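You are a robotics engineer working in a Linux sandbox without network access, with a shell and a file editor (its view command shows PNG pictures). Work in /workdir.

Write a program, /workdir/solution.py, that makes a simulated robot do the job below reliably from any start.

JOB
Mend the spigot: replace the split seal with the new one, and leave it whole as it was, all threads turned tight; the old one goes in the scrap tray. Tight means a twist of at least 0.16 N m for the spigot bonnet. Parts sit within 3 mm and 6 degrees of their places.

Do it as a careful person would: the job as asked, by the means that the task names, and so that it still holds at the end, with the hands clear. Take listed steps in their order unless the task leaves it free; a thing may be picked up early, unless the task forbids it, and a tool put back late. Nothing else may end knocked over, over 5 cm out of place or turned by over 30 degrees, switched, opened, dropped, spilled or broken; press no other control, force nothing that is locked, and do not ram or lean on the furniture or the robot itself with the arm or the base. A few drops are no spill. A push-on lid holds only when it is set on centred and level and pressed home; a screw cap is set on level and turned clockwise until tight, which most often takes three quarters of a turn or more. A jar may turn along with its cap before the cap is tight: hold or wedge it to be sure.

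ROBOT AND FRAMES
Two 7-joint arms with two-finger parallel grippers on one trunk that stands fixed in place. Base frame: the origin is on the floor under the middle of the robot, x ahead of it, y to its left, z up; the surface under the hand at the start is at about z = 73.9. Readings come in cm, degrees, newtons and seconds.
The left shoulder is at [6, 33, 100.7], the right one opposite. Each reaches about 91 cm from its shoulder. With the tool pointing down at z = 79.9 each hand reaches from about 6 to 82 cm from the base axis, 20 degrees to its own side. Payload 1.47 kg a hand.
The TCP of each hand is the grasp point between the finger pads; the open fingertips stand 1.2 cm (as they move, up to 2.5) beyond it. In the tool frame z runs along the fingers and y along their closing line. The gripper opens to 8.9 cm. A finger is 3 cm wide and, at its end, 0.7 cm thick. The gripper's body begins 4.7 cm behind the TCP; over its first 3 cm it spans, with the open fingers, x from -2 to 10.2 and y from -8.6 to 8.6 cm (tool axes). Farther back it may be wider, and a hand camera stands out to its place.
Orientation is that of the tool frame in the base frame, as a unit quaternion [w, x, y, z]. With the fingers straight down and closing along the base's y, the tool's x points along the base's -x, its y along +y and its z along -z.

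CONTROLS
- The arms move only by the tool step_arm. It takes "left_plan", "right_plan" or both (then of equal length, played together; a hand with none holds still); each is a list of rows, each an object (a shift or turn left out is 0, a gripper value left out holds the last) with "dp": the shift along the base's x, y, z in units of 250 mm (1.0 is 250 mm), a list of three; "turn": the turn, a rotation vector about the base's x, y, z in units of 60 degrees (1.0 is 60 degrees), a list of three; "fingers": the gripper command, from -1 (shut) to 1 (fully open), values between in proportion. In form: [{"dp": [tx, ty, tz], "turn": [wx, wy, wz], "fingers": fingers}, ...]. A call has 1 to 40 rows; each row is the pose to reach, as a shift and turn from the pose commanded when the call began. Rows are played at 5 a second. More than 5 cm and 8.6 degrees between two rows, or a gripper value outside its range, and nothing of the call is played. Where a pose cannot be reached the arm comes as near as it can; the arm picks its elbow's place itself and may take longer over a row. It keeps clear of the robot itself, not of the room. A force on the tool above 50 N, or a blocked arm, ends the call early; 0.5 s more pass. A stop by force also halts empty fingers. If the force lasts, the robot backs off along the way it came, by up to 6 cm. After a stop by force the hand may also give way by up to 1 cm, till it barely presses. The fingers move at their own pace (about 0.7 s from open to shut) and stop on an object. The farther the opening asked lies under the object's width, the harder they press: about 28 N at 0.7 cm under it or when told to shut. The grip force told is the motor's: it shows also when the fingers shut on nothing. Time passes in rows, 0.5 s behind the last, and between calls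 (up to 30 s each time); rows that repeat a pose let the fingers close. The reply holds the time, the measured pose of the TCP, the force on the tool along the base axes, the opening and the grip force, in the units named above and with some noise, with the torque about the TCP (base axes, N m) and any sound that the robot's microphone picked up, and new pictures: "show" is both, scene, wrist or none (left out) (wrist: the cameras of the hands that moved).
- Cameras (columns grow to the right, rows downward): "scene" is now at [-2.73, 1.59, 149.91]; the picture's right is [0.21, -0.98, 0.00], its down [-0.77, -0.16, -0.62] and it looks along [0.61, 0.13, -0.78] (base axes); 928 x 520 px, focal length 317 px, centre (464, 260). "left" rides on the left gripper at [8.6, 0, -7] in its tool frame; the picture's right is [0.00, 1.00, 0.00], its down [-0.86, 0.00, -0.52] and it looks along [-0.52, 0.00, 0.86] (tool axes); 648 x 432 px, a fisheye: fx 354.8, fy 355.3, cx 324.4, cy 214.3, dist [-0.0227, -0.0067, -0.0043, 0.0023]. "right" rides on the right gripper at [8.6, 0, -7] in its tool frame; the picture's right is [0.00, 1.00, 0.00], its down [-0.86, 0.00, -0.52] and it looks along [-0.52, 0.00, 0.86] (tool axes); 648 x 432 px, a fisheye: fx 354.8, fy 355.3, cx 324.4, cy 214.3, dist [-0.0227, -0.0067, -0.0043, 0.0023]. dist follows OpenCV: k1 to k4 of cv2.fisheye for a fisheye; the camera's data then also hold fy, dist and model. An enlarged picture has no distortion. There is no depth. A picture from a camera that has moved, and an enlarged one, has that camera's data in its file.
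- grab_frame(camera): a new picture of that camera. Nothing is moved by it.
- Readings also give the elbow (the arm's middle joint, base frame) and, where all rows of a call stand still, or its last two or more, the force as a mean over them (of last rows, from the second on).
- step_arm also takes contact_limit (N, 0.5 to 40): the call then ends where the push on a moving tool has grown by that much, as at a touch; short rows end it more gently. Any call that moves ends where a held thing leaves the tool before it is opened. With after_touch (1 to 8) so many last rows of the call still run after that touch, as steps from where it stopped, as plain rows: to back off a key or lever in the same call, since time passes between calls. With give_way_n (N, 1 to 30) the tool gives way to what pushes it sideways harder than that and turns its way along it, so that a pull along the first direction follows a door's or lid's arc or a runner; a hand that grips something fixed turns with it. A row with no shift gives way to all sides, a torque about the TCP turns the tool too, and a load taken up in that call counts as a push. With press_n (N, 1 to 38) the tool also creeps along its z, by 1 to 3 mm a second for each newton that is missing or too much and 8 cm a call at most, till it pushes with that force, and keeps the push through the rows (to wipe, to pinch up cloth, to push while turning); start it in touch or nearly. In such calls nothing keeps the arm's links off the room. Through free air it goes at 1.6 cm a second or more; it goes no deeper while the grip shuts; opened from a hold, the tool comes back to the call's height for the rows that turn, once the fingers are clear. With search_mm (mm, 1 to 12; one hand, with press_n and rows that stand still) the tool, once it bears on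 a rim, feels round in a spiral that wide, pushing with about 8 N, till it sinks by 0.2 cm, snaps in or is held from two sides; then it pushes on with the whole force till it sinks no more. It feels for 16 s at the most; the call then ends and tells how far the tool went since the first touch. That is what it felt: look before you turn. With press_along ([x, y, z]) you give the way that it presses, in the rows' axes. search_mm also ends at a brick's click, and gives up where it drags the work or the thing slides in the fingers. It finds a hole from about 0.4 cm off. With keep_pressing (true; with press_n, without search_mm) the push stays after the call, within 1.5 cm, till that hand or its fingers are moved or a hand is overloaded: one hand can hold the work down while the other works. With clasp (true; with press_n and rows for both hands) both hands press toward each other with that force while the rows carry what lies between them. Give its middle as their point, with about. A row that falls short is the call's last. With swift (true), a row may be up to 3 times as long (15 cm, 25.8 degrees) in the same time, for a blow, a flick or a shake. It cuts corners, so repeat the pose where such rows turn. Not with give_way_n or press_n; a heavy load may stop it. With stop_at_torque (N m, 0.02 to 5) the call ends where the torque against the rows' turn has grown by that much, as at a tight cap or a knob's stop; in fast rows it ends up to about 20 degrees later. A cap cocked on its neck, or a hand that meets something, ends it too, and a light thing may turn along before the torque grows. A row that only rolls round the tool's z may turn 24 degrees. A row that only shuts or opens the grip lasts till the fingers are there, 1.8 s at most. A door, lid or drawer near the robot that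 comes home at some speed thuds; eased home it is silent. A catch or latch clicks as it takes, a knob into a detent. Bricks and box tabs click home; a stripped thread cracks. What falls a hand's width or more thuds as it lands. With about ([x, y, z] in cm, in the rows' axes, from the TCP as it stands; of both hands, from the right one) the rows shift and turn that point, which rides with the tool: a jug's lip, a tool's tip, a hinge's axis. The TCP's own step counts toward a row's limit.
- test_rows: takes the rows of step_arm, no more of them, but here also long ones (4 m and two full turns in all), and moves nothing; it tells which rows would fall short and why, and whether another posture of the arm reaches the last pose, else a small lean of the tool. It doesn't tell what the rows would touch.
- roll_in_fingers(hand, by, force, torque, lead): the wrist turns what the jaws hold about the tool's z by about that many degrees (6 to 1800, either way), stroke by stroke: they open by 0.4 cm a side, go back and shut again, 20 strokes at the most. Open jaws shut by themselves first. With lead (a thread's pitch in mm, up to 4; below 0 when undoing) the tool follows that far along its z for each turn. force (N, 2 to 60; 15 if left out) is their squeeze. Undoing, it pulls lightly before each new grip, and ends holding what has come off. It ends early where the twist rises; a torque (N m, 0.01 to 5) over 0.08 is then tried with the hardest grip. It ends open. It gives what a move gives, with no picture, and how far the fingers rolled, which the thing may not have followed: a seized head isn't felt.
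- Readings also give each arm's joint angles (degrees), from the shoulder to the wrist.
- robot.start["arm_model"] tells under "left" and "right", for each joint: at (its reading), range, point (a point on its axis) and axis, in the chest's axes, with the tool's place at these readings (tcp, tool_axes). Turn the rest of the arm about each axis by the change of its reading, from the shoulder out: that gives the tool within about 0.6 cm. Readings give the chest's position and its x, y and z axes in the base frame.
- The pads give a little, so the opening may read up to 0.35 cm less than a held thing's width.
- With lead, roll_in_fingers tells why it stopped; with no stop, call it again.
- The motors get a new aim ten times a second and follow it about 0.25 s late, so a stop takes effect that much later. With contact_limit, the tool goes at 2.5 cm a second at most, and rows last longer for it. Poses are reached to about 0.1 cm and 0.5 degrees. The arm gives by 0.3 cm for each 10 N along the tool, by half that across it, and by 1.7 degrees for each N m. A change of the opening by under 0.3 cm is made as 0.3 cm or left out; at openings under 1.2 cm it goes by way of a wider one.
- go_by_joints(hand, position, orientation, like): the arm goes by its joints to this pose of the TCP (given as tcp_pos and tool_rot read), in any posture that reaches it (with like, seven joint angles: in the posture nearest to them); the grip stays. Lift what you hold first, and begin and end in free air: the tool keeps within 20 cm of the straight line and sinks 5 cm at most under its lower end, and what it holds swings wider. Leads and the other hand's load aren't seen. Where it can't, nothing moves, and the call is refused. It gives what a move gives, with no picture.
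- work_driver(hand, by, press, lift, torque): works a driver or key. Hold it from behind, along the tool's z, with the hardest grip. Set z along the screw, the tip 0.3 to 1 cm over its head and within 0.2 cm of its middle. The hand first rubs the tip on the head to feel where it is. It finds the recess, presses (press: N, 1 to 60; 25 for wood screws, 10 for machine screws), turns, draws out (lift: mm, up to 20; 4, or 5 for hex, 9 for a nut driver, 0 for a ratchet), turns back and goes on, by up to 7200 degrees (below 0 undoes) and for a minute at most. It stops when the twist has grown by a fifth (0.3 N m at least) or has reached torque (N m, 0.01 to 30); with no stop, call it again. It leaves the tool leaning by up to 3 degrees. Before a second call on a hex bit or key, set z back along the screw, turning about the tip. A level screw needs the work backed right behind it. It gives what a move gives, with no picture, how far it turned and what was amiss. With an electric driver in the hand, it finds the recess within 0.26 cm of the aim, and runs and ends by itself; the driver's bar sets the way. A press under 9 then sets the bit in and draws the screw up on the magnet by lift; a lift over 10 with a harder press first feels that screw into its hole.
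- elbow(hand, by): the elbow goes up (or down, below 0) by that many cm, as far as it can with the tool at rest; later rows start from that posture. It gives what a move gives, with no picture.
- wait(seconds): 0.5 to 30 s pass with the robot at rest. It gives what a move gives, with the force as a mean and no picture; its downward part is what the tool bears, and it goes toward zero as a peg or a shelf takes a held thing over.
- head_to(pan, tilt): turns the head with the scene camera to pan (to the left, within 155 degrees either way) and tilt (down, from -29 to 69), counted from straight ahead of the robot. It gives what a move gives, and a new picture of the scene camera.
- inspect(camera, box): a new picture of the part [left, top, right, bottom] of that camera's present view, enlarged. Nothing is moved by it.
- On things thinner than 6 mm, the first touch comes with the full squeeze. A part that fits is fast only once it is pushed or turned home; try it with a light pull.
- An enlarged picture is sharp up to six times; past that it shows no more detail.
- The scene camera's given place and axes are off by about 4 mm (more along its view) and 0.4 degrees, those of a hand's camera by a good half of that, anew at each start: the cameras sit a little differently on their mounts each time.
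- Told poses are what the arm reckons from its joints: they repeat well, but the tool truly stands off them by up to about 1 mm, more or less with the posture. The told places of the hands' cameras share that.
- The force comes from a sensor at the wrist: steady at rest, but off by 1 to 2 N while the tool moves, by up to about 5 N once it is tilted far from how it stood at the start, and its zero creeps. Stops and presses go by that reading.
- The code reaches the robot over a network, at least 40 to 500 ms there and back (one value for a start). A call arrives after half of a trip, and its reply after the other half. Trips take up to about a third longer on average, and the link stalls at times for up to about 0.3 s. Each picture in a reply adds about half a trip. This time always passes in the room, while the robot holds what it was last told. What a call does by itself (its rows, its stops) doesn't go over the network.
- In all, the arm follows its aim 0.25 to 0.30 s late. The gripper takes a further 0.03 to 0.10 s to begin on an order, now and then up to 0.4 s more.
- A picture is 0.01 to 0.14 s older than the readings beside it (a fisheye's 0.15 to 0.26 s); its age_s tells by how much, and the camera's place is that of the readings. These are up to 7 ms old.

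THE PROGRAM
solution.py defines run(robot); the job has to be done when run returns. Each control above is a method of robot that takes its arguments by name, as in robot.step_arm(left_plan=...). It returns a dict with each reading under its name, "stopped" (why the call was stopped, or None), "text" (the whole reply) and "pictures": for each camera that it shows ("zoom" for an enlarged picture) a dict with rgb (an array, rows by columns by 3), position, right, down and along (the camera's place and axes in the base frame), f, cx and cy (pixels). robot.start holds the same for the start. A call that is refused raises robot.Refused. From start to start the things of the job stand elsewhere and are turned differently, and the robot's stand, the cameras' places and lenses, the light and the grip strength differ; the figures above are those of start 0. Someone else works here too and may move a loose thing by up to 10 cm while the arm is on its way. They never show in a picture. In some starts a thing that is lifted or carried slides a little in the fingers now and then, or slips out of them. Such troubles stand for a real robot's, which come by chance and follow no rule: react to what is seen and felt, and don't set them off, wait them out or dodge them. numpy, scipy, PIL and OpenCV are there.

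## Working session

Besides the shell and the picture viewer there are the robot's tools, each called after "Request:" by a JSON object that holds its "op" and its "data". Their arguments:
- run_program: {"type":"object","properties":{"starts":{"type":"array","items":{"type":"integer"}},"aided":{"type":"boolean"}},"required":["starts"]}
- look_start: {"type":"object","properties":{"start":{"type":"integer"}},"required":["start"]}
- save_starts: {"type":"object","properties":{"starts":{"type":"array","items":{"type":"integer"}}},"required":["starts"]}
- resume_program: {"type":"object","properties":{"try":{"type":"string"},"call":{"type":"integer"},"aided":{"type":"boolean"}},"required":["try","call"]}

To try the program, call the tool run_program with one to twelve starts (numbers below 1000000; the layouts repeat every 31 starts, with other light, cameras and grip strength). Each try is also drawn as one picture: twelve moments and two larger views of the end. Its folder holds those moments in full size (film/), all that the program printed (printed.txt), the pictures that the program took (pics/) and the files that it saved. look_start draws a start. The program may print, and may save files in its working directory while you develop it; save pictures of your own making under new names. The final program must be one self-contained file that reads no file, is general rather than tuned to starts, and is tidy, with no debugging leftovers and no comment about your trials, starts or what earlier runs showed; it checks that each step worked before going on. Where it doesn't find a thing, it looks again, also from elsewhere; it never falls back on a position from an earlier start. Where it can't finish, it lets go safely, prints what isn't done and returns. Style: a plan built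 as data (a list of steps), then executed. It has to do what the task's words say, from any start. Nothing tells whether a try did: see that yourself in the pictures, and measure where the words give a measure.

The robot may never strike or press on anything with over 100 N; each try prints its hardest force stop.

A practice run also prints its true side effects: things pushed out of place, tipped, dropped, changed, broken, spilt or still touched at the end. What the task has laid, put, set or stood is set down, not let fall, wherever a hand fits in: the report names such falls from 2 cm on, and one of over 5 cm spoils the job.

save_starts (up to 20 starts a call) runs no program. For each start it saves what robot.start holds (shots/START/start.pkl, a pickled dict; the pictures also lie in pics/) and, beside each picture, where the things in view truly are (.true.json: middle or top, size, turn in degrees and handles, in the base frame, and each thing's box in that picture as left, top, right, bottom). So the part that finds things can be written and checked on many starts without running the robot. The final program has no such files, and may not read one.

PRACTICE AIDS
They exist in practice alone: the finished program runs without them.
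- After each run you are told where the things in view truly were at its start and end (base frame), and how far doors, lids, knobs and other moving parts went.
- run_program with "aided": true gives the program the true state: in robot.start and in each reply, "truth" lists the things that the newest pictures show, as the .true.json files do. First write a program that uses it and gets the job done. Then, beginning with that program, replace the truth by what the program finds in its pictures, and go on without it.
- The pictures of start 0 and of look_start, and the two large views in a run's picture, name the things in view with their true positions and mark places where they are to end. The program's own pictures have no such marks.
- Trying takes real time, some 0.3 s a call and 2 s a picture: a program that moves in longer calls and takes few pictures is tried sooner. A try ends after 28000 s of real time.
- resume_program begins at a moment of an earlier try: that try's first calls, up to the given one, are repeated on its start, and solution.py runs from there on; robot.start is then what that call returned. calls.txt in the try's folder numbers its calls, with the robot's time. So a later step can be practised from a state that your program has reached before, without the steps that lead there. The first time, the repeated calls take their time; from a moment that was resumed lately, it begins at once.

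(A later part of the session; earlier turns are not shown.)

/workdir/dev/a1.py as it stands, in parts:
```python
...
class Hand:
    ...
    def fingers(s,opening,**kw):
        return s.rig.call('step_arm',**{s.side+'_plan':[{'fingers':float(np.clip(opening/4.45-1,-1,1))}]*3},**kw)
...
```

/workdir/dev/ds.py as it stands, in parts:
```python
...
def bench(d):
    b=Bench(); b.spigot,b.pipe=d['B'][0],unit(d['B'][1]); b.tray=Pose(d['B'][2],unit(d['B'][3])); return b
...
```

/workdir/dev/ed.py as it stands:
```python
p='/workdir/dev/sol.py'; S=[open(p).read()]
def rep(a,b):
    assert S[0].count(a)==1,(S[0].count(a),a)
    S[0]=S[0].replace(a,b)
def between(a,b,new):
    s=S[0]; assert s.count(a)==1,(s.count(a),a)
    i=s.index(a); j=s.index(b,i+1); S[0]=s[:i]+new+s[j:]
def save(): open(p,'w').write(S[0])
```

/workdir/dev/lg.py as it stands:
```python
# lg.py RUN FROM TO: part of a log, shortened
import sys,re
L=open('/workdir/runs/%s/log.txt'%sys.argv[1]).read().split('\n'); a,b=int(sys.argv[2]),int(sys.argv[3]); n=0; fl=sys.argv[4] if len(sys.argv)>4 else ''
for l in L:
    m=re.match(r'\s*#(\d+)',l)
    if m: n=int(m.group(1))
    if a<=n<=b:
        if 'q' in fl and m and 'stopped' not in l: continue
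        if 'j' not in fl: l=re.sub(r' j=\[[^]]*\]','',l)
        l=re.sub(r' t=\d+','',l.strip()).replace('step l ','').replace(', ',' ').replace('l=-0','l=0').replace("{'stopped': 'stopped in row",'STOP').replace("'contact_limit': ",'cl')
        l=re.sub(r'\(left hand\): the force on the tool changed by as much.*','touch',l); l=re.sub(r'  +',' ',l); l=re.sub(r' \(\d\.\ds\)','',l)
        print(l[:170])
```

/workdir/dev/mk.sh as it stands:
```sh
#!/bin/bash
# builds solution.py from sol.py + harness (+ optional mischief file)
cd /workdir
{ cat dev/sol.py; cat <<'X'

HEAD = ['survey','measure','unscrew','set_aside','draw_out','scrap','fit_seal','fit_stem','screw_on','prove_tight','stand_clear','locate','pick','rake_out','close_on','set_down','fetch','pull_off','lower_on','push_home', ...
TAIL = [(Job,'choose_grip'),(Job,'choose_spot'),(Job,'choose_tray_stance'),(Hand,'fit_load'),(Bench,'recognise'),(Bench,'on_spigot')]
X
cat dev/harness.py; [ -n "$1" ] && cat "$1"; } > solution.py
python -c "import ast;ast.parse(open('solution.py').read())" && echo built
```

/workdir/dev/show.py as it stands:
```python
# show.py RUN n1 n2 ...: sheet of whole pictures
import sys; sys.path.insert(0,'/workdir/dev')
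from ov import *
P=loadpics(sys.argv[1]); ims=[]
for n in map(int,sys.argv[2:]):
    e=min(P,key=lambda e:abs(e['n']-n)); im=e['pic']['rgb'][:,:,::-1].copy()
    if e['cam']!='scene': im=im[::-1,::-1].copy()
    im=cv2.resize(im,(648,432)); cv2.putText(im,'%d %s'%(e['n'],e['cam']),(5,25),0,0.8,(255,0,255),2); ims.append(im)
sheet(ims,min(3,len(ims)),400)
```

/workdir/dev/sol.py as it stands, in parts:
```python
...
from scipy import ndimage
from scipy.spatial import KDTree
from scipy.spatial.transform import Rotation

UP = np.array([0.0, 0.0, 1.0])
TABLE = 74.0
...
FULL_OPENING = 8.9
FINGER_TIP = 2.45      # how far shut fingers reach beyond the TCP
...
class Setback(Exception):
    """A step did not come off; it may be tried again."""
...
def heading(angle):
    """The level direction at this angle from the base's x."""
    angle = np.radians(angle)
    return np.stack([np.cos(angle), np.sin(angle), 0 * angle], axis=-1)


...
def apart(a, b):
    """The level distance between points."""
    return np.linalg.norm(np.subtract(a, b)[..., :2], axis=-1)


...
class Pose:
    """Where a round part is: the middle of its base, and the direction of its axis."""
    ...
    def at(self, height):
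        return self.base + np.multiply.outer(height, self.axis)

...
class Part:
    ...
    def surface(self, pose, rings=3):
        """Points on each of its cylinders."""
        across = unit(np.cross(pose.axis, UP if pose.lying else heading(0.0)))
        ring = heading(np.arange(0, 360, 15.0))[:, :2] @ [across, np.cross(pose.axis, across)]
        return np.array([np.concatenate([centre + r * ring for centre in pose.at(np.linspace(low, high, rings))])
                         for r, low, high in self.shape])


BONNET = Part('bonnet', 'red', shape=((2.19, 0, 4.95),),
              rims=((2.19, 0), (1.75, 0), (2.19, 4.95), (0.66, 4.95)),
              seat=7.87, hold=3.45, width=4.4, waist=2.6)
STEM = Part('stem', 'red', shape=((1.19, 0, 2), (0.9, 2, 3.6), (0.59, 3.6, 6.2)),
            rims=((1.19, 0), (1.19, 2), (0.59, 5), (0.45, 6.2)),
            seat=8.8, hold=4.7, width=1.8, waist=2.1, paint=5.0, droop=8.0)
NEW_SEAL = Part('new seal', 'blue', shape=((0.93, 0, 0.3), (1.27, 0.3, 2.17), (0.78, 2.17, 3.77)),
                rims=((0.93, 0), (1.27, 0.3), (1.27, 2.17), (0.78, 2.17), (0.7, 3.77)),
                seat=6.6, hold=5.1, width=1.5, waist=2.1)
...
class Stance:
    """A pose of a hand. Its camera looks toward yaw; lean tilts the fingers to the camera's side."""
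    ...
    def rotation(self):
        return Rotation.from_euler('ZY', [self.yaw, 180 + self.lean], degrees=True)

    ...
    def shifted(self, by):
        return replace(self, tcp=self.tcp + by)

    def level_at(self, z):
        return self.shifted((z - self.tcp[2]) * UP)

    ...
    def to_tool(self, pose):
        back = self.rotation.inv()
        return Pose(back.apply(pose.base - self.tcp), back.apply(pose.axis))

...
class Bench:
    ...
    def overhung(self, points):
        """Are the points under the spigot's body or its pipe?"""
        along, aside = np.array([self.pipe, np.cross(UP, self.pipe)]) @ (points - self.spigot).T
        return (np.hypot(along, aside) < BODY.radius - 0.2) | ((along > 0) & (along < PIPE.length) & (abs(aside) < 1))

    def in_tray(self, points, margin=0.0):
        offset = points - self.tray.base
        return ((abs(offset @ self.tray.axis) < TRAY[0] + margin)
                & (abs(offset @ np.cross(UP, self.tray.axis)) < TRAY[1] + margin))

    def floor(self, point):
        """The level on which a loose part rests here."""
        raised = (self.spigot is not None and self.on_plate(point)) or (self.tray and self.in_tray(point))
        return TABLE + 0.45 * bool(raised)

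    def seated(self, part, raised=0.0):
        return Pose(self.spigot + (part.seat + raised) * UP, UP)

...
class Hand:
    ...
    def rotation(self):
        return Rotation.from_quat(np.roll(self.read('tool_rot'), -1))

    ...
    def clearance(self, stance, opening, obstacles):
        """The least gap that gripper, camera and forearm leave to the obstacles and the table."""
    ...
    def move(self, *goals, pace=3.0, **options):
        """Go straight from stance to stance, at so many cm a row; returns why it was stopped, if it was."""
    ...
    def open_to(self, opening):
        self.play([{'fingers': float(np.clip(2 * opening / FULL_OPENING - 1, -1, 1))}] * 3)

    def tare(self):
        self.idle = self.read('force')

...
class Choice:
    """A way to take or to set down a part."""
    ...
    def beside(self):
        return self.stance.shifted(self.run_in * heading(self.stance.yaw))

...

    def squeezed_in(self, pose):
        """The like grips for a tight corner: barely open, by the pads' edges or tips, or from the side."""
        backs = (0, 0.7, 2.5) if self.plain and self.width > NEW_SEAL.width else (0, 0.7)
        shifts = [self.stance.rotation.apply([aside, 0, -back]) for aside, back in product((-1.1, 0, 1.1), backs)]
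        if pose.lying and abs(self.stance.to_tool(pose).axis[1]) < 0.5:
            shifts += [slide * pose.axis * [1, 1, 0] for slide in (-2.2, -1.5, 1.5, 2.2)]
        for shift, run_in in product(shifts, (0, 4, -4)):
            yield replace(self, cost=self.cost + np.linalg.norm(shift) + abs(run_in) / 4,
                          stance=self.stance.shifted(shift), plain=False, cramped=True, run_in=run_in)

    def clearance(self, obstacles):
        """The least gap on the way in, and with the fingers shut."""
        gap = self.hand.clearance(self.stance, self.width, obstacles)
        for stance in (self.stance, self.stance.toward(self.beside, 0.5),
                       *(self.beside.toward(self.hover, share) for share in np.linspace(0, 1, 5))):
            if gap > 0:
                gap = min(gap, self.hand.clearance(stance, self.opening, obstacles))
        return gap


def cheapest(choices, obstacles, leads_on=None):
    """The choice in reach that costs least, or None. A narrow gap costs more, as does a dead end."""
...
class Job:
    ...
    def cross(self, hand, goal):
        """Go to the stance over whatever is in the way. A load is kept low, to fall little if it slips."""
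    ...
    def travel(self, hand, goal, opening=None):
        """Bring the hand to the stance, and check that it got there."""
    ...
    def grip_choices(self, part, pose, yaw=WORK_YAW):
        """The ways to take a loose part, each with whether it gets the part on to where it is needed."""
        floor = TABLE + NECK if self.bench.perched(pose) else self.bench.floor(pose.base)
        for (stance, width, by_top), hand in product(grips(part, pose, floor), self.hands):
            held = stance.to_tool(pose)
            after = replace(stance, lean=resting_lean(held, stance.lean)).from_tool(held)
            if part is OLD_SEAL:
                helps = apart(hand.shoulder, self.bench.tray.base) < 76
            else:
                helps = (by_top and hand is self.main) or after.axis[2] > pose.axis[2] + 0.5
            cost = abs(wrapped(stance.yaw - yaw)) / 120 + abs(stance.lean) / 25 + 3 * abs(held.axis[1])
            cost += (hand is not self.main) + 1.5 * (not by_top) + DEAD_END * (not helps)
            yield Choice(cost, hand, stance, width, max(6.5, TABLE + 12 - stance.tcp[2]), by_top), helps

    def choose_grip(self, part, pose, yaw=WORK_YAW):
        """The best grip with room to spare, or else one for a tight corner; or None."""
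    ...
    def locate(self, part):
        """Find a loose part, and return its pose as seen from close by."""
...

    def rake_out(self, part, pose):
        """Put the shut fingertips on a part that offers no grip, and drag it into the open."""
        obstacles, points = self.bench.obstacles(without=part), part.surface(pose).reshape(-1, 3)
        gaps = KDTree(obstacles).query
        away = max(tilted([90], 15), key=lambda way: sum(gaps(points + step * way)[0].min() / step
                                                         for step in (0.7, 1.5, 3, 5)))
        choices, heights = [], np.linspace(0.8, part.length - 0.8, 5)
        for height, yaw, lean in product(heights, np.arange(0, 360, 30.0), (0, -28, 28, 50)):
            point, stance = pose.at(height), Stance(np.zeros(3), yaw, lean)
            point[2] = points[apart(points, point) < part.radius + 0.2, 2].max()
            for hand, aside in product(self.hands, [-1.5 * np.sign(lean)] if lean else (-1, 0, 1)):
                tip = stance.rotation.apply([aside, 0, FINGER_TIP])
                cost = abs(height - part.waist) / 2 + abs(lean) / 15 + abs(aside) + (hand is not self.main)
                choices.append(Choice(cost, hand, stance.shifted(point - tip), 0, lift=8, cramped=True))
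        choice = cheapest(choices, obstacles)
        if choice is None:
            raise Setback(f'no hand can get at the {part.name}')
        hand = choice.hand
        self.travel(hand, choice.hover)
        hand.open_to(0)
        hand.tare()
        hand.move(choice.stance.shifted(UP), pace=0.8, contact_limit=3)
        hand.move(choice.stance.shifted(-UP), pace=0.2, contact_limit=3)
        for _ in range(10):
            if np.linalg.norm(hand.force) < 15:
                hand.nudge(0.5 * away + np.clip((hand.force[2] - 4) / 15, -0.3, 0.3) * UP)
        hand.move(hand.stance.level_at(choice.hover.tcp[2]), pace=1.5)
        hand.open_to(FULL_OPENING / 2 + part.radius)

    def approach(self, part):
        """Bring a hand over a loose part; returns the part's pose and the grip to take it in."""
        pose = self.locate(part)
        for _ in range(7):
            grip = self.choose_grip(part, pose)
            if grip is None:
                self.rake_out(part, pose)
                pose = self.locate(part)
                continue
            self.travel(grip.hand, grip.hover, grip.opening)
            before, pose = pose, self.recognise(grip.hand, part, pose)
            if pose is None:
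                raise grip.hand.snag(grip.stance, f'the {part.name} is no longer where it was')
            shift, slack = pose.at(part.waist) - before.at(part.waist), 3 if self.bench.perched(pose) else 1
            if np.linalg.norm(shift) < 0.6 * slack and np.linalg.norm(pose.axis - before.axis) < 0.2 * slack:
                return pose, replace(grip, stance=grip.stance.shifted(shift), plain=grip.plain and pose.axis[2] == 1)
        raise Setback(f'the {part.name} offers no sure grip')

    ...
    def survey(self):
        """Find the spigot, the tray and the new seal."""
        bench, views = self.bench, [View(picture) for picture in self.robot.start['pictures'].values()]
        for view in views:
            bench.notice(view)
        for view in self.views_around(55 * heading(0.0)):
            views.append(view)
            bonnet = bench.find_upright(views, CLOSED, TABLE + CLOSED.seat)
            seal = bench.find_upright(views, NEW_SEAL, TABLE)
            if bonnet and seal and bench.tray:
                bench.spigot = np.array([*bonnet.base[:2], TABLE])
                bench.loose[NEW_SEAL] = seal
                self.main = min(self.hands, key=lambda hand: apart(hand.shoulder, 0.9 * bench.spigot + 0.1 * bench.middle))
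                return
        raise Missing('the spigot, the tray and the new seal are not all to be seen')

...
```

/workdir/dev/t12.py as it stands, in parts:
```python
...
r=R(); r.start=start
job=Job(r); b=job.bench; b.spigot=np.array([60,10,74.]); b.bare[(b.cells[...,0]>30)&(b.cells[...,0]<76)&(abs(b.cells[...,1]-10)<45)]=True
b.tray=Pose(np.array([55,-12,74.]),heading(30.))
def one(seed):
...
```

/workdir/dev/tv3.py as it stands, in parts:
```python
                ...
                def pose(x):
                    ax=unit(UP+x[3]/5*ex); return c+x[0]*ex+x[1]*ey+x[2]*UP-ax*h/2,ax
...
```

```bash
cd /workdir; python dev/lg.py 025_start16 12 62 | cut -c1-190 | head -90; python dev/show.py 025_start16 14 
```

```text
#12 step r p=[71.64 1.72 85.6] y=270 l=50 F=[1.5 0.5 0.8] T=0.18 o=3.47
#14 look right
score 0.64 next 0.40 least 0.60
score 0.64 next 0.40 least 0.38
= recognise new seal P([72.6 5.83 75.72] [-0.16 0.99 0. ]) err [ 0.01 -0.1 -0.08] tilt 90
= locate P([72.6 5.83 75.72] [-0.16 0.99 0. ]) err [ 0.01 -0.1 -0.08] tilt 90
= choose_grip new seal None
> rake_out new seal P([72.6 5.83 75.72] [-0.16 0.99 0. ])
#15 step r p=[72.48 5.75 87.63] y=270 l=50 F=[1.3 0.4 1.1] T=0.16 o=3.47
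#16 step r p=[72.47 5.76 87.64] y=270 l=50 F=[1.4 0.4 1.1] T=0.16 o=0.00
#17 step r p=[72.49 5.71 80.72] y=270 l=50 F=[1.2 0.0 0.5] T=0.14 o=0.00 {cl3}
#18 step r p=[72.49 5.72 79.68] y=270 l=50 F=[1.8 0.3 1.3] T=0.20 o=0.00 {cl3} STOP 9 (right hand): the force on the tool changed by as much as was asked; the commanded p
#19 step r p=[72.69 5.19 79.66] y=270 l=50 F=[1.0 -0.2 4.8] T=0.18 o=0.00
#20 step r p=[72.78 4.66 79.57] y=270 l=50 F=[1.4 -0.4 3.5] T=0.16 o=0.00
#21 step r p=[72.93 4.19 79.35] y=270 l=50 F=[2.0 -0.8 3.4] T=0.18 o=0.00
#22 step r p=[73.01 3.81 79.08] y=270 l=50 F=[1.6 0.4 1.0] T=0.19 o=0.00
#23 step r p=[73.12 3.28 78.91] y=270 l=50 F=[1.7 0.3 0.8] T=0.19 o=0.00
#24 step r p=[73.25 2.82 78.61] y=270 l=50 F=[1.3 0.6 0.8] T=0.16 o=0.00
#25 step r p=[73.38 2.33 78.31] y=270 l=50 F=[1.4 0.6 0.7] T=0.15 o=0.00
#26 step r p=[73.47 1.84 78.0] y=270 l=50 F=[1.6 0.3 1.1] T=0.19 o=0.00
#27 step r p=[73.61 1.37 77.78] y=270 l=50 F=[1.3 0.3 0.9] T=0.15 o=0.00
#28 step r p=[73.7 0.89 77.45] y=270 l=50 F=[1.6 0.4 1.1] T=0.19 o=0.00
#29 step r p=[73.77 0.88 87.76] y=270 l=50 F=[1.4 0.5 0.6] T=0.16 o=0.00
#30 step r p=[73.77 0.88 87.74] y=270 l=50 F=[1.4 0.4 0.8] T=0.16 o=5.71
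> locate new seal
#32 look right
score 0.65 next 0.45 least 0.60
score 0.67 next 0.45 least 0.38
= recognise new seal P([72.88 5.98 75.72] [-0.34 0.94 0. ]) err [ 0.03 -0.05 -0.08] tilt 90
= locate P([72.88 5.98 75.72] [-0.34 0.94 0. ]) err [ 0.03 -0.05 -0.08] tilt 90
= choose_grip new seal None
> rake_out new seal P([72.88 5.98 75.72] [-0.34 0.94 0. ])
#33 step r p=[72.6 5.84 87.68] y=270 l=50 F=[1.2 0.1 0.8] T=0.14 o=5.71
#34 step r p=[72.6 5.83 87.69] y=270 l=50 F=[1.2 0.2 0.9] T=0.14 o=0.00
#35 step r p=[72.62 5.79 80.76] y=270 l=50 F=[1.2 0.2 0.8] T=0.14 o=0.00 {cl3}
#36 step r p=[72.62 5.84 79.68] y=270 l=50 F=[1.3 0.1 1.5] T=0.14 o=0.00 {cl3} STOP 9 (right hand): the force on the tool changed by as much as was asked; the commanded p
#37 step r p=[72.79 5.31 79.69] y=270 l=50 F=[1.0 0.3 4.6] T=0.18 o=0.00
#38 step r p=[72.96 4.77 79.63] y=270 l=50 F=[1.7 -0.1 3.4] T=0.17 o=0.00
#39 step r p=[73.02 4.27 79.44] y=270 l=50 F=[2.0 -0.5 3.6] T=0.19 o=0.00
#40 step r p=[73.13 3.85 79.28] y=270 l=50 F=[1.0 -0.9 3.2] T=0.13 o=0.00
#41 step r p=[73.23 3.45 79.08] y=270 l=50 F=[1.3 0.5 0.7] T=0.15 o=0.00
#42 step r p=[73.35 2.94 78.84] y=270 l=50 F=[1.3 0.4 0.9] T=0.15 o=0.00
#43 step r p=[73.48 2.44 78.54] y=270 l=50 F=[1.4 0.6 1.0] T=0.18 o=0.00
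#44 step r p=[73.62 2.01 78.25] y=270 l=50 F=[1.3 0.6 1.0] T=0.15 o=0.00
#45 step r p=[73.73 1.52 78.01] y=270 l=50 F=[1.3 0.5 0.9] T=0.16 o=0.00
#46 step r p=[73.86 1.01 77.81] y=270 l=50 F=[1.4 0.5 0.8] T=0.17 o=0.00
#47 step r p=[73.85 1.05 87.69] y=270 l=50 F=[1.4 0.6 0.6] T=0.17 o=0.00
#48 step r p=[73.85 1.05 87.68] y=270 l=50 F=[1.4 0.4 0.6] T=0.18 o=5.71
> locate new seal
#50 look right
score 0.64 next 0.38 least 0.60
score 0.66 next 0.38 least 0.38
= recognise new seal P([72.36 5.83 75.72] [-0.27 0.96 0. ]) err [-0.06 -0.06 -0.08] tilt 90
= locate P([72.36 5.83 75.72] [-0.27 0.96 0. ]) err [-0.06 -0.06 -0.08] tilt 90
= choose_grip new seal None
> rake_out new seal P([72.36 5.83 75.72] [-0.27 0.96 0. ])
!! rake_out Setback no hand can get at the new seal
> fit_seal new seal
> lower_on new seal 9.05 8.45
> fetch new seal
> pick new seal
> locate new seal
#52 look right
score 0.64 next 0.38 least 0.60
score 0.66 next 0.38 least 0.38
= recognise new seal P([72.4 5.85 75.72] [-0.31 0.95 0. ]) err [-0.07 -0.06 -0.08] tilt 90
= locate P([72.4 5.85 75.72] [-0.31 0.95 0. ]) err [-0.07 -0.06 -0.08] tilt 90
= choose_grip new seal None
> rake_out new seal P([72.4 5.85 75.72] [-0.31 0.95 0. ])
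!! rake_out Setback no hand can get at the new seal
> stand_clear
#53 step r p=[73.69 0.96 87.7] y=270 l=23 F=[0.5 0.1 0.1] T=0.03 o=5.71
#54 step r p=[47.95 -45.02 105.92] y=227 l=0 F=[-0.1 0.0 -0.5] T=0.01 o=5.71
END 54 calls; spigot [70.02 10.02 74. ] pipe [1. 0. 0.] mount [ 0.02 0.14 0.4 -0.02 0.01 0. ] tray P([54.77 10.46 74. ] [0.12 0.99 0. ])
spigot bonnet [76.1 -8.4 76.2] 90
spigot stem [64.0 23.9 77.1] 0
new seal [71.9 7.7 75.8] 90
split seal [55.3 10.1 75.7] 90
```

```bash
cd /workdir/dev; cat > /tmp/e1.py <<'X'
from ed import *
between("    def rake_out(self, part, pose):", "    def approach(self, part):", '''    def shoves(self, part, pose, obstacles):
        """The ways to shove a part along with shut fingers. The more room it gains, the less they cost."""
        points, gaps = part.surface(pose, rings=5).reshape(-1, 3), KDTree(obstacles).query
        for yaw, sense, far in product(np.arange(0, 360, 15.0), (1, -1), (2, 3.5, 5)):
            way = -sense * heading(yaw)
            room = [gaps(points + step * way)[0].min() for step in np.linspace(0.5, far, 6)]
            cost = 4 * (min(room) < 0.1) - 3 * min(room[-1], 2) + 3 * self.bench.overhung(points + far * way).any()
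            for lean, height, hand in product((0, -28, 50, 62), (0.8, part.waist, part.length - 0.8), self.hands):
                stance = Stance(pose.at(height), yaw, lean)
                lane = points[abs((points - stance.tcp) @ np.cross(UP, way)) < 1.3]
                corners = stance.rotation.apply(list(product((-1.5, 1.5), [0], (0, FINGER_TIP))))
                touch = ((lane - stance.tcp) @ way).min() - (corners @ way).max()
                end = stance.shifted((touch + far) * way).level_at(self.bench.floor(pose.base) + 0.4 + stance.overhang)
                yield Choice(cost + abs(lean) / 40 + abs(height - part.waist) / 2 + (hand is not self.main),
                             hand, end, 0, lift=8, cramped=True, run_in=sense * (far + 0.4))

    def shove_out(self, part, pose):
        """Shove a part that offers no grip into the open."""
        obstacles = self.bench.obstacles(without=part)
        shove = cheapest(self.shoves(part, pose, obstacles), obstacles)
        if shove is None:
            raise Setback(f'no hand can get at the {part.name}')
        hand = shove.hand
        self.travel(hand, shove.hover)
        hand.open_to(0)
        hand.tare()
        if not hand.move(shove.beside, pace=0.8, contact_limit=4):
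            hand.move(shove.stance, pace=0.25, contact_limit=6)
        hand.move(shove.beside.level_at(hand.stance.tcp[2]), shove.hover, pace=1.5)
        hand.open_to(FULL_OPENING / 2 + part.radius)
        hand.snags.append(shove.stance)

''')
rep("self.rake_out(part, pose)", "self.shove_out(part, pose)")
save()
X
PYTHONPATH=. python /tmp/e1.py; sed -i "s/'rake_out'/'shove_out'/" mk.sh; cat > t13.py <<'X'
from t12 import *
def two(seed):
    name,c,axis,g,_=one(seed)
    if g: return None
    part=(BONNET,STEM,NEW_SEAL)[seed%3]; c=np.array([*(c+b.spigot[:2]),74.])
    p=Pose(c-part.length/2*axis,axis); p=Pose(p.base+(b.floor(c)-part.surface(p)[...,2].min())*UP,axis)
    o=b.obstacles(); t=time.time(); s=cheapest(job.shoves(part,p,o),o); t=time.time()-t
    if s is None: return name,(c-b.spigot)[:2].round(1),axis.round(1),None
    d=s.stance.tcp-s.beside.tcp; d*= (np.linalg.norm(d)-0.4)/np.linalg.norm(d)
    g=job.choose_grip(part,Pose(p.base+d,p.axis))
    return name,(c-b.spigot)[:2].round(1),axis.round(1),d[:2].round(1),s.stance.lean,round(float(s.cost),1),'grip' if g else 'NONE',round(t,1)
if __name__=='__main__':
    with Pool(2) as pool:
        for r in pool.map(two,range(450)):
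            if r: print(*r)
X
python t13.py;  bash mk.sh dev/res1.py
```

```text
stem [3.7 2.9] [-0.2  1.  -0.1] [-0.5 -1.9] -28 1.2 NONE 1.5
stem [ 3.1 -1.2] [-0.5 -0.9 -0.1] [0.5 1.9] -28 3.1 NONE 2.2
new seal [ 2.9 -0.5] [-1.   0.1  0. ] None
new seal [8.4 0.1] [ 0.4 -0.9  0. ] [ 0. -2.] 62 3.0 NONE 2.3
stem [2.5 0.9] [ 0.6 -0.8 -0.1] [ 0. -2.] -28 7.5 NONE 2.9
stem [-0.1 -2.5] [-0.9 -0.4 -0.1] [1.7 1. ] -28 2.1 NONE 2.3
stem [1.  1.6] [-1.   0.2 -0.1] [ 1.7 -1. ] -28 3.9 NONE 3.0
new seal [8.6 1.8] [ 1.  -0.2  0. ] [ 0. -2.] 62 3.2 NONE 2.0
stem [1.8 0.7] [ 0.4 -0.9 -0.1] [ 0. -2.] -28 7.5 NONE 3.1
new seal [ 8.  -1.5] [0. 0. 1.] [0. 2.] 50 4.8 NONE 2.4
new seal [ 3.  -0.1] [0. 0. 1.] None
new seal [3.4 0.9] [-1.  0.  0.] [ 0. -2.] 62 2.3 NONE 2.3
new seal [ 3.6 -1.6] [ 0.9 -0.4  0. ] [0.5 1.9] 50 3.6 NONE 2.2
new seal [ 4.  -1.8] [-0.1 -1.   0. ] [-0.5  1.9] 50 1.8 NONE 2.4
stem [1.9 0.8] [ 0.4 -0.9 -0.1] [ 0. -2.] -28 7.5 NONE 3.1
stem [2.1 1.3] [-0.9  0.3 -0.1] [ 0.5 -1.9] 62 4.6 NONE 2.7
new seal [ 3.5 -2.1] [-1.  -0.1  0. ] [0. 2.] -28 1.8 NONE 2.5
stem [4.8 4.2] [ 0.6  0.8 -0.1] [-0.5 -1.9] -28 2.5 NONE 1.9
new seal [2.5 1.8] [ 1.  -0.3  0. ] [ 1.  -1.7] -28 2.1 NONE 2.5
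bonnet [2.5 3.2] [ 0.7 -0.7  0. ] [ 0. -2.] -28 3.3 NONE 1.5
built
```

```bash
cd /workdir/dev; cat > /tmp/e1.py <<'X'
from ed import *
between("    def squeezed_in(self, pose):", "    def clearance(self, obstacles):", '''    def squeezed_in(self, pose):
        """The like grips for a tight corner: barely open, by the pads' edges or tips, askew, or from the side."""
        backs = (0, 0.7, 2.5) if self.plain and self.width > NEW_SEAL.width else (0, 0.7)
        shifts = [self.stance.rotation.apply([aside, 0, -back]) for aside, back in product((-1.1, 0, 1.1), backs)]
        turns = (0,)
        if pose.lying and abs(self.stance.to_tool(pose).axis[1]) < 0.5:
            shifts += [slide * pose.axis * [1, 1, 0] for slide in (-2.2, -1.5, 1.5, 2.2)]
            turns = (0, -15, 15, -30, 30)
        for shift, turn, run_in in product(shifts, turns, (0, 4, -4)):
            tip = self.stance.tcp + shift + self.stance.rotation.apply(1.2 * UP)
            stance = Stance(tip, self.stance.yaw + turn, self.stance.lean)
            yield replace(self, cost=self.cost + np.linalg.norm(shift) + abs(turn) / 10 + abs(run_in) / 4,
                          stance=stance.shifted(stance.rotation.apply(-1.2 * UP)), width=self.width + abs(turn) / 30,
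                          plain=False, cramped=True, run_in=run_in)

''')
save()
X
cp sol.py /tmp/sol_before.py; PYTHONPATH=. python /tmp/e1.py; python t12.py; sed 's/\[60,10,74.\]/[70,10,74.]/; s/<76/<86/' t12.py > t12b.py; python t12b.py; cp sol.py /tmp/sol_after.py; cp /tmp/sol_before.py sol.py; python t12b.py; cp /tmp/sol_after.py sol.py
```

```text
bonnet [  0  10 140] time 0.06 max 2.68
stem [  3  30 117] time 0.07 max 2.99
new seal [  8  22 120] time 0.07 max 4.20
bonnet [  3  25 122] time 0.07 max 1.93
stem [  6  32 112] time 0.08 max 1.47
new seal [ 13  30 107] time 0.07 max 3.16
bonnet [ 11  17 122] time 0.07 max 1.36
stem [ 14  24 112] time 0.07 max 1.22
new seal [ 17  26 107] time 0.07 max 1.34
```

```bash
cd /workdir/dev; grep -c "turns = (0, -15" sol.py; python t13.py
```

```text
1
stem [ 3.1 -1.2] [-0.5 -0.9 -0.1] [0.5 1.9] -28 3.1 grip 2.1
new seal [ 2.9 -0.5] [-1.   0.1  0. ] None
stem [1.  1.6] [-1.   0.2 -0.1] [ 1.7 -1. ] -28 3.9 NONE 3.0
new seal [8.6 1.8] [ 1.  -0.2  0. ] [ 0. -2.] 62 3.2 NONE 2.0
new seal [ 8.  -1.5] [0. 0. 1.] [0. 2.] 50 4.8 NONE 2.2
new seal [ 3.  -0.1] [0. 0. 1.] None
new seal [3.4 0.9] [-1.  0.  0.] [ 0. -2.] 62 2.3 NONE 2.3
new seal [ 3.6 -1.6] [ 0.9 -0.4  0. ] [0.5 1.9] 50 3.6 NONE 2.3
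stem [2.1 1.3] [-0.9  0.3 -0.1] [ 0.5 -1.9] 62 4.6 NONE 2.7
new seal [ 3.5 -2.1] [-1.  -0.1  0. ] [0. 2.] -28 1.8 NONE 2.4
new seal [2.5 1.8] [ 1.  -0.3  0. ] [ 1.  -1.7] -28 2.1 NONE 2.2
```

```bash
cd /workdir/dev; cp sol.py sol_v6_shove.py; cat > /tmp/e1.py <<'X'
from ed import *
between("    def shoves(self, part, pose, obstacles):", "    def approach(self, part):", "")
rep("""                self.shove_out(part, pose)
                pose = self.locate(part)
                continue
""", """                raise Setback(f'no hand can get at the {part.name}')
""")
rep("from scipy.spatial import KDTree\n", "")
rep("        for _ in range(7):\n            grip = self.choose_grip(part, pose)", "        for _ in range(5):\n            grip = self.choose_grip(part, pose)")
save()
X
PYTHONPATH=. python /tmp/e1.py; bash mk.sh dev/res1.py
```

```text
built
```

Request:
{"op": "resume_program", "data": {"try": "022_start16", "call": 142, "aided": true}}

```text
start 16: the program ran to its end; ended at 479 s after 49 calls; force stops 0; side effects: none; picture: runs/026_start16/film.png
truly, at the start (base frame, cm): new seal middle [54.1, -3.9, 75.9], turned -133.0 degrees; spigot stem middle [70.0, 10.0, 85.9], turned -90.0 degrees; spigot bonnet middle [70.0, 10.0, 84.4], turned -90.0 degrees; scrap top [55.0, 10.2, 74.4], turned -97.0 degrees
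truly, at the end (base frame, cm): new seal middle [71.3, 5.8, 75.8], turned -10.0 degrees; spigot stem middle [64.0, 23.9, 77.1], turned -90.0 degrees; spigot bonnet middle [76.1, -8.4, 76.2], turned 91.0 degrees; split seal middle [55.3, 10.1, 75.7], turned 87.0 degrees; scrap top [55.0, 10.2, 74.4], turned -97.0 degrees; portion wheel middle [52.2, 63.0, 76.1], turned -90.0 degrees; dispenser knob middle [63.9, 63.9, 76.2], turned -90.0 degrees; portion wheel middle [52.2, 71.5, 76.1], turned -90.0 degrees; granola name card middle [70.5, 63.9, 76.1], turned -90.0 degrees; dispenser knob middle [63.9, 71.5, 76.2], turned -90.0 degrees; drying rest middle [65.0, 71.5, 74.9], turned -90.0 degrees
Setback: the new seal slipped out of the fingers.
Setback: the new seal was not where the fingers went.
Not done: push the new seal home (the new seal was not where the fingers went).
calls 49 time 478 cpu 6
```

```bash
cd /workdir; python dev/lg.py 026_start16 12 62 | cut -c1-190 | head -90
```

```text
#12 step r p=[71.56 1.75 85.63] y=270 l=50 F=[1.0 0.4 1.1] T=0.12 o=3.47
#14 look right
score 0.62 next 0.36 least 0.60
score 0.62 next 0.36 least 0.38
= recognise new seal P([72.53 5.82 75.72] [-0.13 0.99 0. ]) err [-0.01 -0.11 -0.08] tilt 90
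= locate P([72.53 5.82 75.72] [-0.13 0.99 0. ]) err [-0.01 -0.11 -0.08] tilt 90
= choose_grip new seal C(15.4 right S([72.47 5.16 77.62] y82 l-28) w3.0 CRAMPED -4)
#15 step r p=[71.57 1.75 85.62] y=270 l=50 F=[1.0 0.6 1.1] T=0.12 o=4.00
#16 step r p=[71.51 1.67 85.57] y=270 l=12 F=[-0.1 0.1 -0.5] T=0.00 o=4.00
#17 step r p=[71.41 1.54 85.61] y=240 l=6 F=[-0.5 -0.1 0.3] T=-0.01 o=4.00
#18 step r p=[71.6 1.28 85.8] y=180 l=8 F=[0.6 0.6 0.1] T=0.01 o=4.00
#19 step r p=[71.4 1.23 85.72] y=175 l=6 F=[0.0 0.3 -0.5] T=-0.01 o=4.00
#20 step r p=[71.42 1.24 85.77] y=175 l=6 F=[-0.2 0.1 -0.3] T=0.00 o=4.00
#21 step r p=[71.31 1.23 85.76] y=174 l=5 F=[0.0 0.2 -0.2] T=-0.01 o=4.00
#22 step r p=[71.21 1.1 85.7] y=173 l=5 F=[-0.1 0.2 -0.1] T=0.00 o=4.00
#23 step r p=[71.1 1.08 85.69] y=172 l=5 F=[-0.3 0.3 -0.5] T=0.00 o=4.00
#24 step r p=[70.96 1.05 85.64] y=171 l=4 F=[0.3 0.0 -0.1] T=0.00 o=4.00
#25 step r p=[70.93 0.94 86.73] y=171 l=5 F=[0.0 -0.2 -0.4] T=-0.01 o=4.00
#26 step r p=[48.01 -44.96 106.01] y=171 l=5 F=[0.0 0.3 -0.4] T=-0.01 o=4.00
#27 go_b r p=[48.05 -45.0 105.99] y=164 l=0 F=[-0.4 -0.2 -0.5] T=0.00 o=4.00 {'position': [48.0 -44.99 106.0] 'orientation': [8.492999758910659e-18 -0.9903342737785115 0.
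#28 step r p=[65.53 -11.05 92.68] y=104 l=-21 F=[0.6 -0.3 0.3] T=0.03 o=4.00
#29 step r p=[71.86 1.24 86.02] y=82 l=-28 F=[0.6 0.5 0.4] T=0.04 o=4.00
#31 look right
score 0.62 next 0.39 least 0.60
score 0.64 next 0.37 least 0.38
= recognise new seal P([72.65 5.94 75.72] [-0.15 0.99 0. ]) err [ 0.07 0. -0.08] tilt 90
#32 step r p=[71.99 1.25 85.91] y=83 l=-28 F=[0.7 0.4 0.4] T=0.05 o=4.00
> close_on new seal P([72.65 5.94 75.72] [-0.15 0.99 0. ]) C(15.4 right S([72.55 5.28 77.62] y82 l-28) w3.0 CRAMPED -4)
#33 step r p=[72.57 5.34 77.67] y=83 l=-28 F=[0.7 0.2 0.6] T=0.06 o=4.00 {cl6}
#35 look right
#36 step r p=[72.62 5.36 77.94] y=83 l=-29 F=[0.1 0.3 4.0] T=0.06 o=2.49
#37 step r p=[71.97 1.22 79.9] y=82 l=-28 F=[0.5 0.3 0.3] T=0.03 o=0.00 STOP 9 (right hand): the held thing left the tool; the commanded pose is now the measured one' 'st
!! pick Slipped the new seal slipped out of the fingers
> after_slip
#38 step r p=[71.98 1.23 79.94] y=83 l=-28 F=[0.5 0.4 0.8] T=0.03 o=5.71
#39 wait l p=[48.02 45.03 105.99] y=307 l=0 F=[-0.6 0.2 0.3] T=-0.02 o=5.71 {'seconds': 1.5}
> fit_seal new seal
> lower_on new seal 9.05 8.45
> fetch new seal
> pick new seal
> locate new seal
#41 look right
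score 0.65 next 0.50 least 0.60
score 0.65 next 0.50 least 0.38
= recognise new seal P([70.99 4.07 75.72] [0.17 0.99 0. ]) err [ 0.01 0.13 -0.08] tilt 90
= locate P([70.99 4.07 75.72] [0.17 0.99 0. ]) err [ 0.01 0.13 -0.08] tilt 90
= choose_grip new seal C(12.8 right S([71.08 4.63 77.1 ] y80 l-28) w2.5 CRAMPED -4)
#42 step r p=[71.98 1.23 79.94] y=83 l=-28 F=[0.4 0.4 0.7] T=0.03 o=3.53
#43 step r p=[70.38 0.74 85.46] y=80 l=-28 F=[0.6 0.4 0.4] T=0.04 o=3.53
#45 look right
score 0.59 next 0.42 least 0.60
score 0.61 next 0.40 least 0.38
= recognise new seal P([71.02 3.99 75.72] [0.16 0.99 0. ]) err [ 0.02 0.05 -0.08] tilt 90
> close_on new seal P([71.02 3.99 75.72] [0.16 0.99 0. ]) C(12.8 right S([71.09 4.55 77.1 ] y80 l-28) w2.5 CRAMPED -4)
#46 step r p=[71.18 3.71 77.3] y=80 l=-28 F=[0.5 0.5 0.5] T=0.04 o=3.53 {cl6} STOP 17 (right hand): the force on the tool changed by as much as was asked; the commanded p
#47 step r p=[70.41 0.78 85.45] y=80 l=-28 F=[1.0 0.1 0.2] T=0.06 o=3.53
!! close_on Setback the new seal was not where the fingers went
> stand_clear
#48 step r p=[54.66 -31.28 101.21] y=50 l=-8 F=[-0.1 0.1 -0.2] T=0.00 o=3.53
#49 step r p=[47.94 -44.98 105.98] y=37 l=0 F=[-0.1 0.1 -0.4] T=0.00 o=3.53
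END 49 calls; spigot [70.02 10.02 74. ] pipe [1. 0. 0.] mount [ 0.02 0.14 0.4 -0.02 0.01 0. ] tray P([54.75 10.43 74. ] [0.12 0.99 0. ])
spigot bonnet [76.1 -8.4 76.2] 90
spigot stem [64.0 23.9 77.1] 0
new seal [71.3 5.8 75.8] 90
split seal [55.3 10.1 75.7] 90
```

```bash
cd /workdir/dev; cat > /tmp/e1.py <<'X'
from ed import *
between("    def floor(self, point):", "    def seated(self", '''    def floor(self, point, margin=0.0):
        """The level on which a loose part rests here, or anywhere within the margin."""
        on_plate = self.spigot is not None and self.on_plate(point, margin)
        return TABLE + 0.45 * bool(on_plate or (self.tray and self.in_tray(point)))

''')
rep("else self.bench.floor(pose.base)\n", "else self.bench.floor(pose.at(part.waist), 2.5)\n")
rep("""                self.main = min(self.hands, key=lambda hand: apart(hand.shoulder, 0.9 * bench.spigot + 0.1 * bench.middle))
""", """                work = 0.9 * bench.spigot + 0.1 * bench.middle
                self.main = min(self.hands, key=lambda hand: apart(hand.shoulder, work))
""")
save()
X
PYTHONPATH=. python /tmp/e1.py; awk 'length>120{print FILENAME": "FNR": "length}' sol.py; python -m pyflakes sol.py 2>&1 | head; cp sol.py sol_v7.py; cp sol.py ../solution.py
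```

```text
python3.13: No module named pyflakes
```

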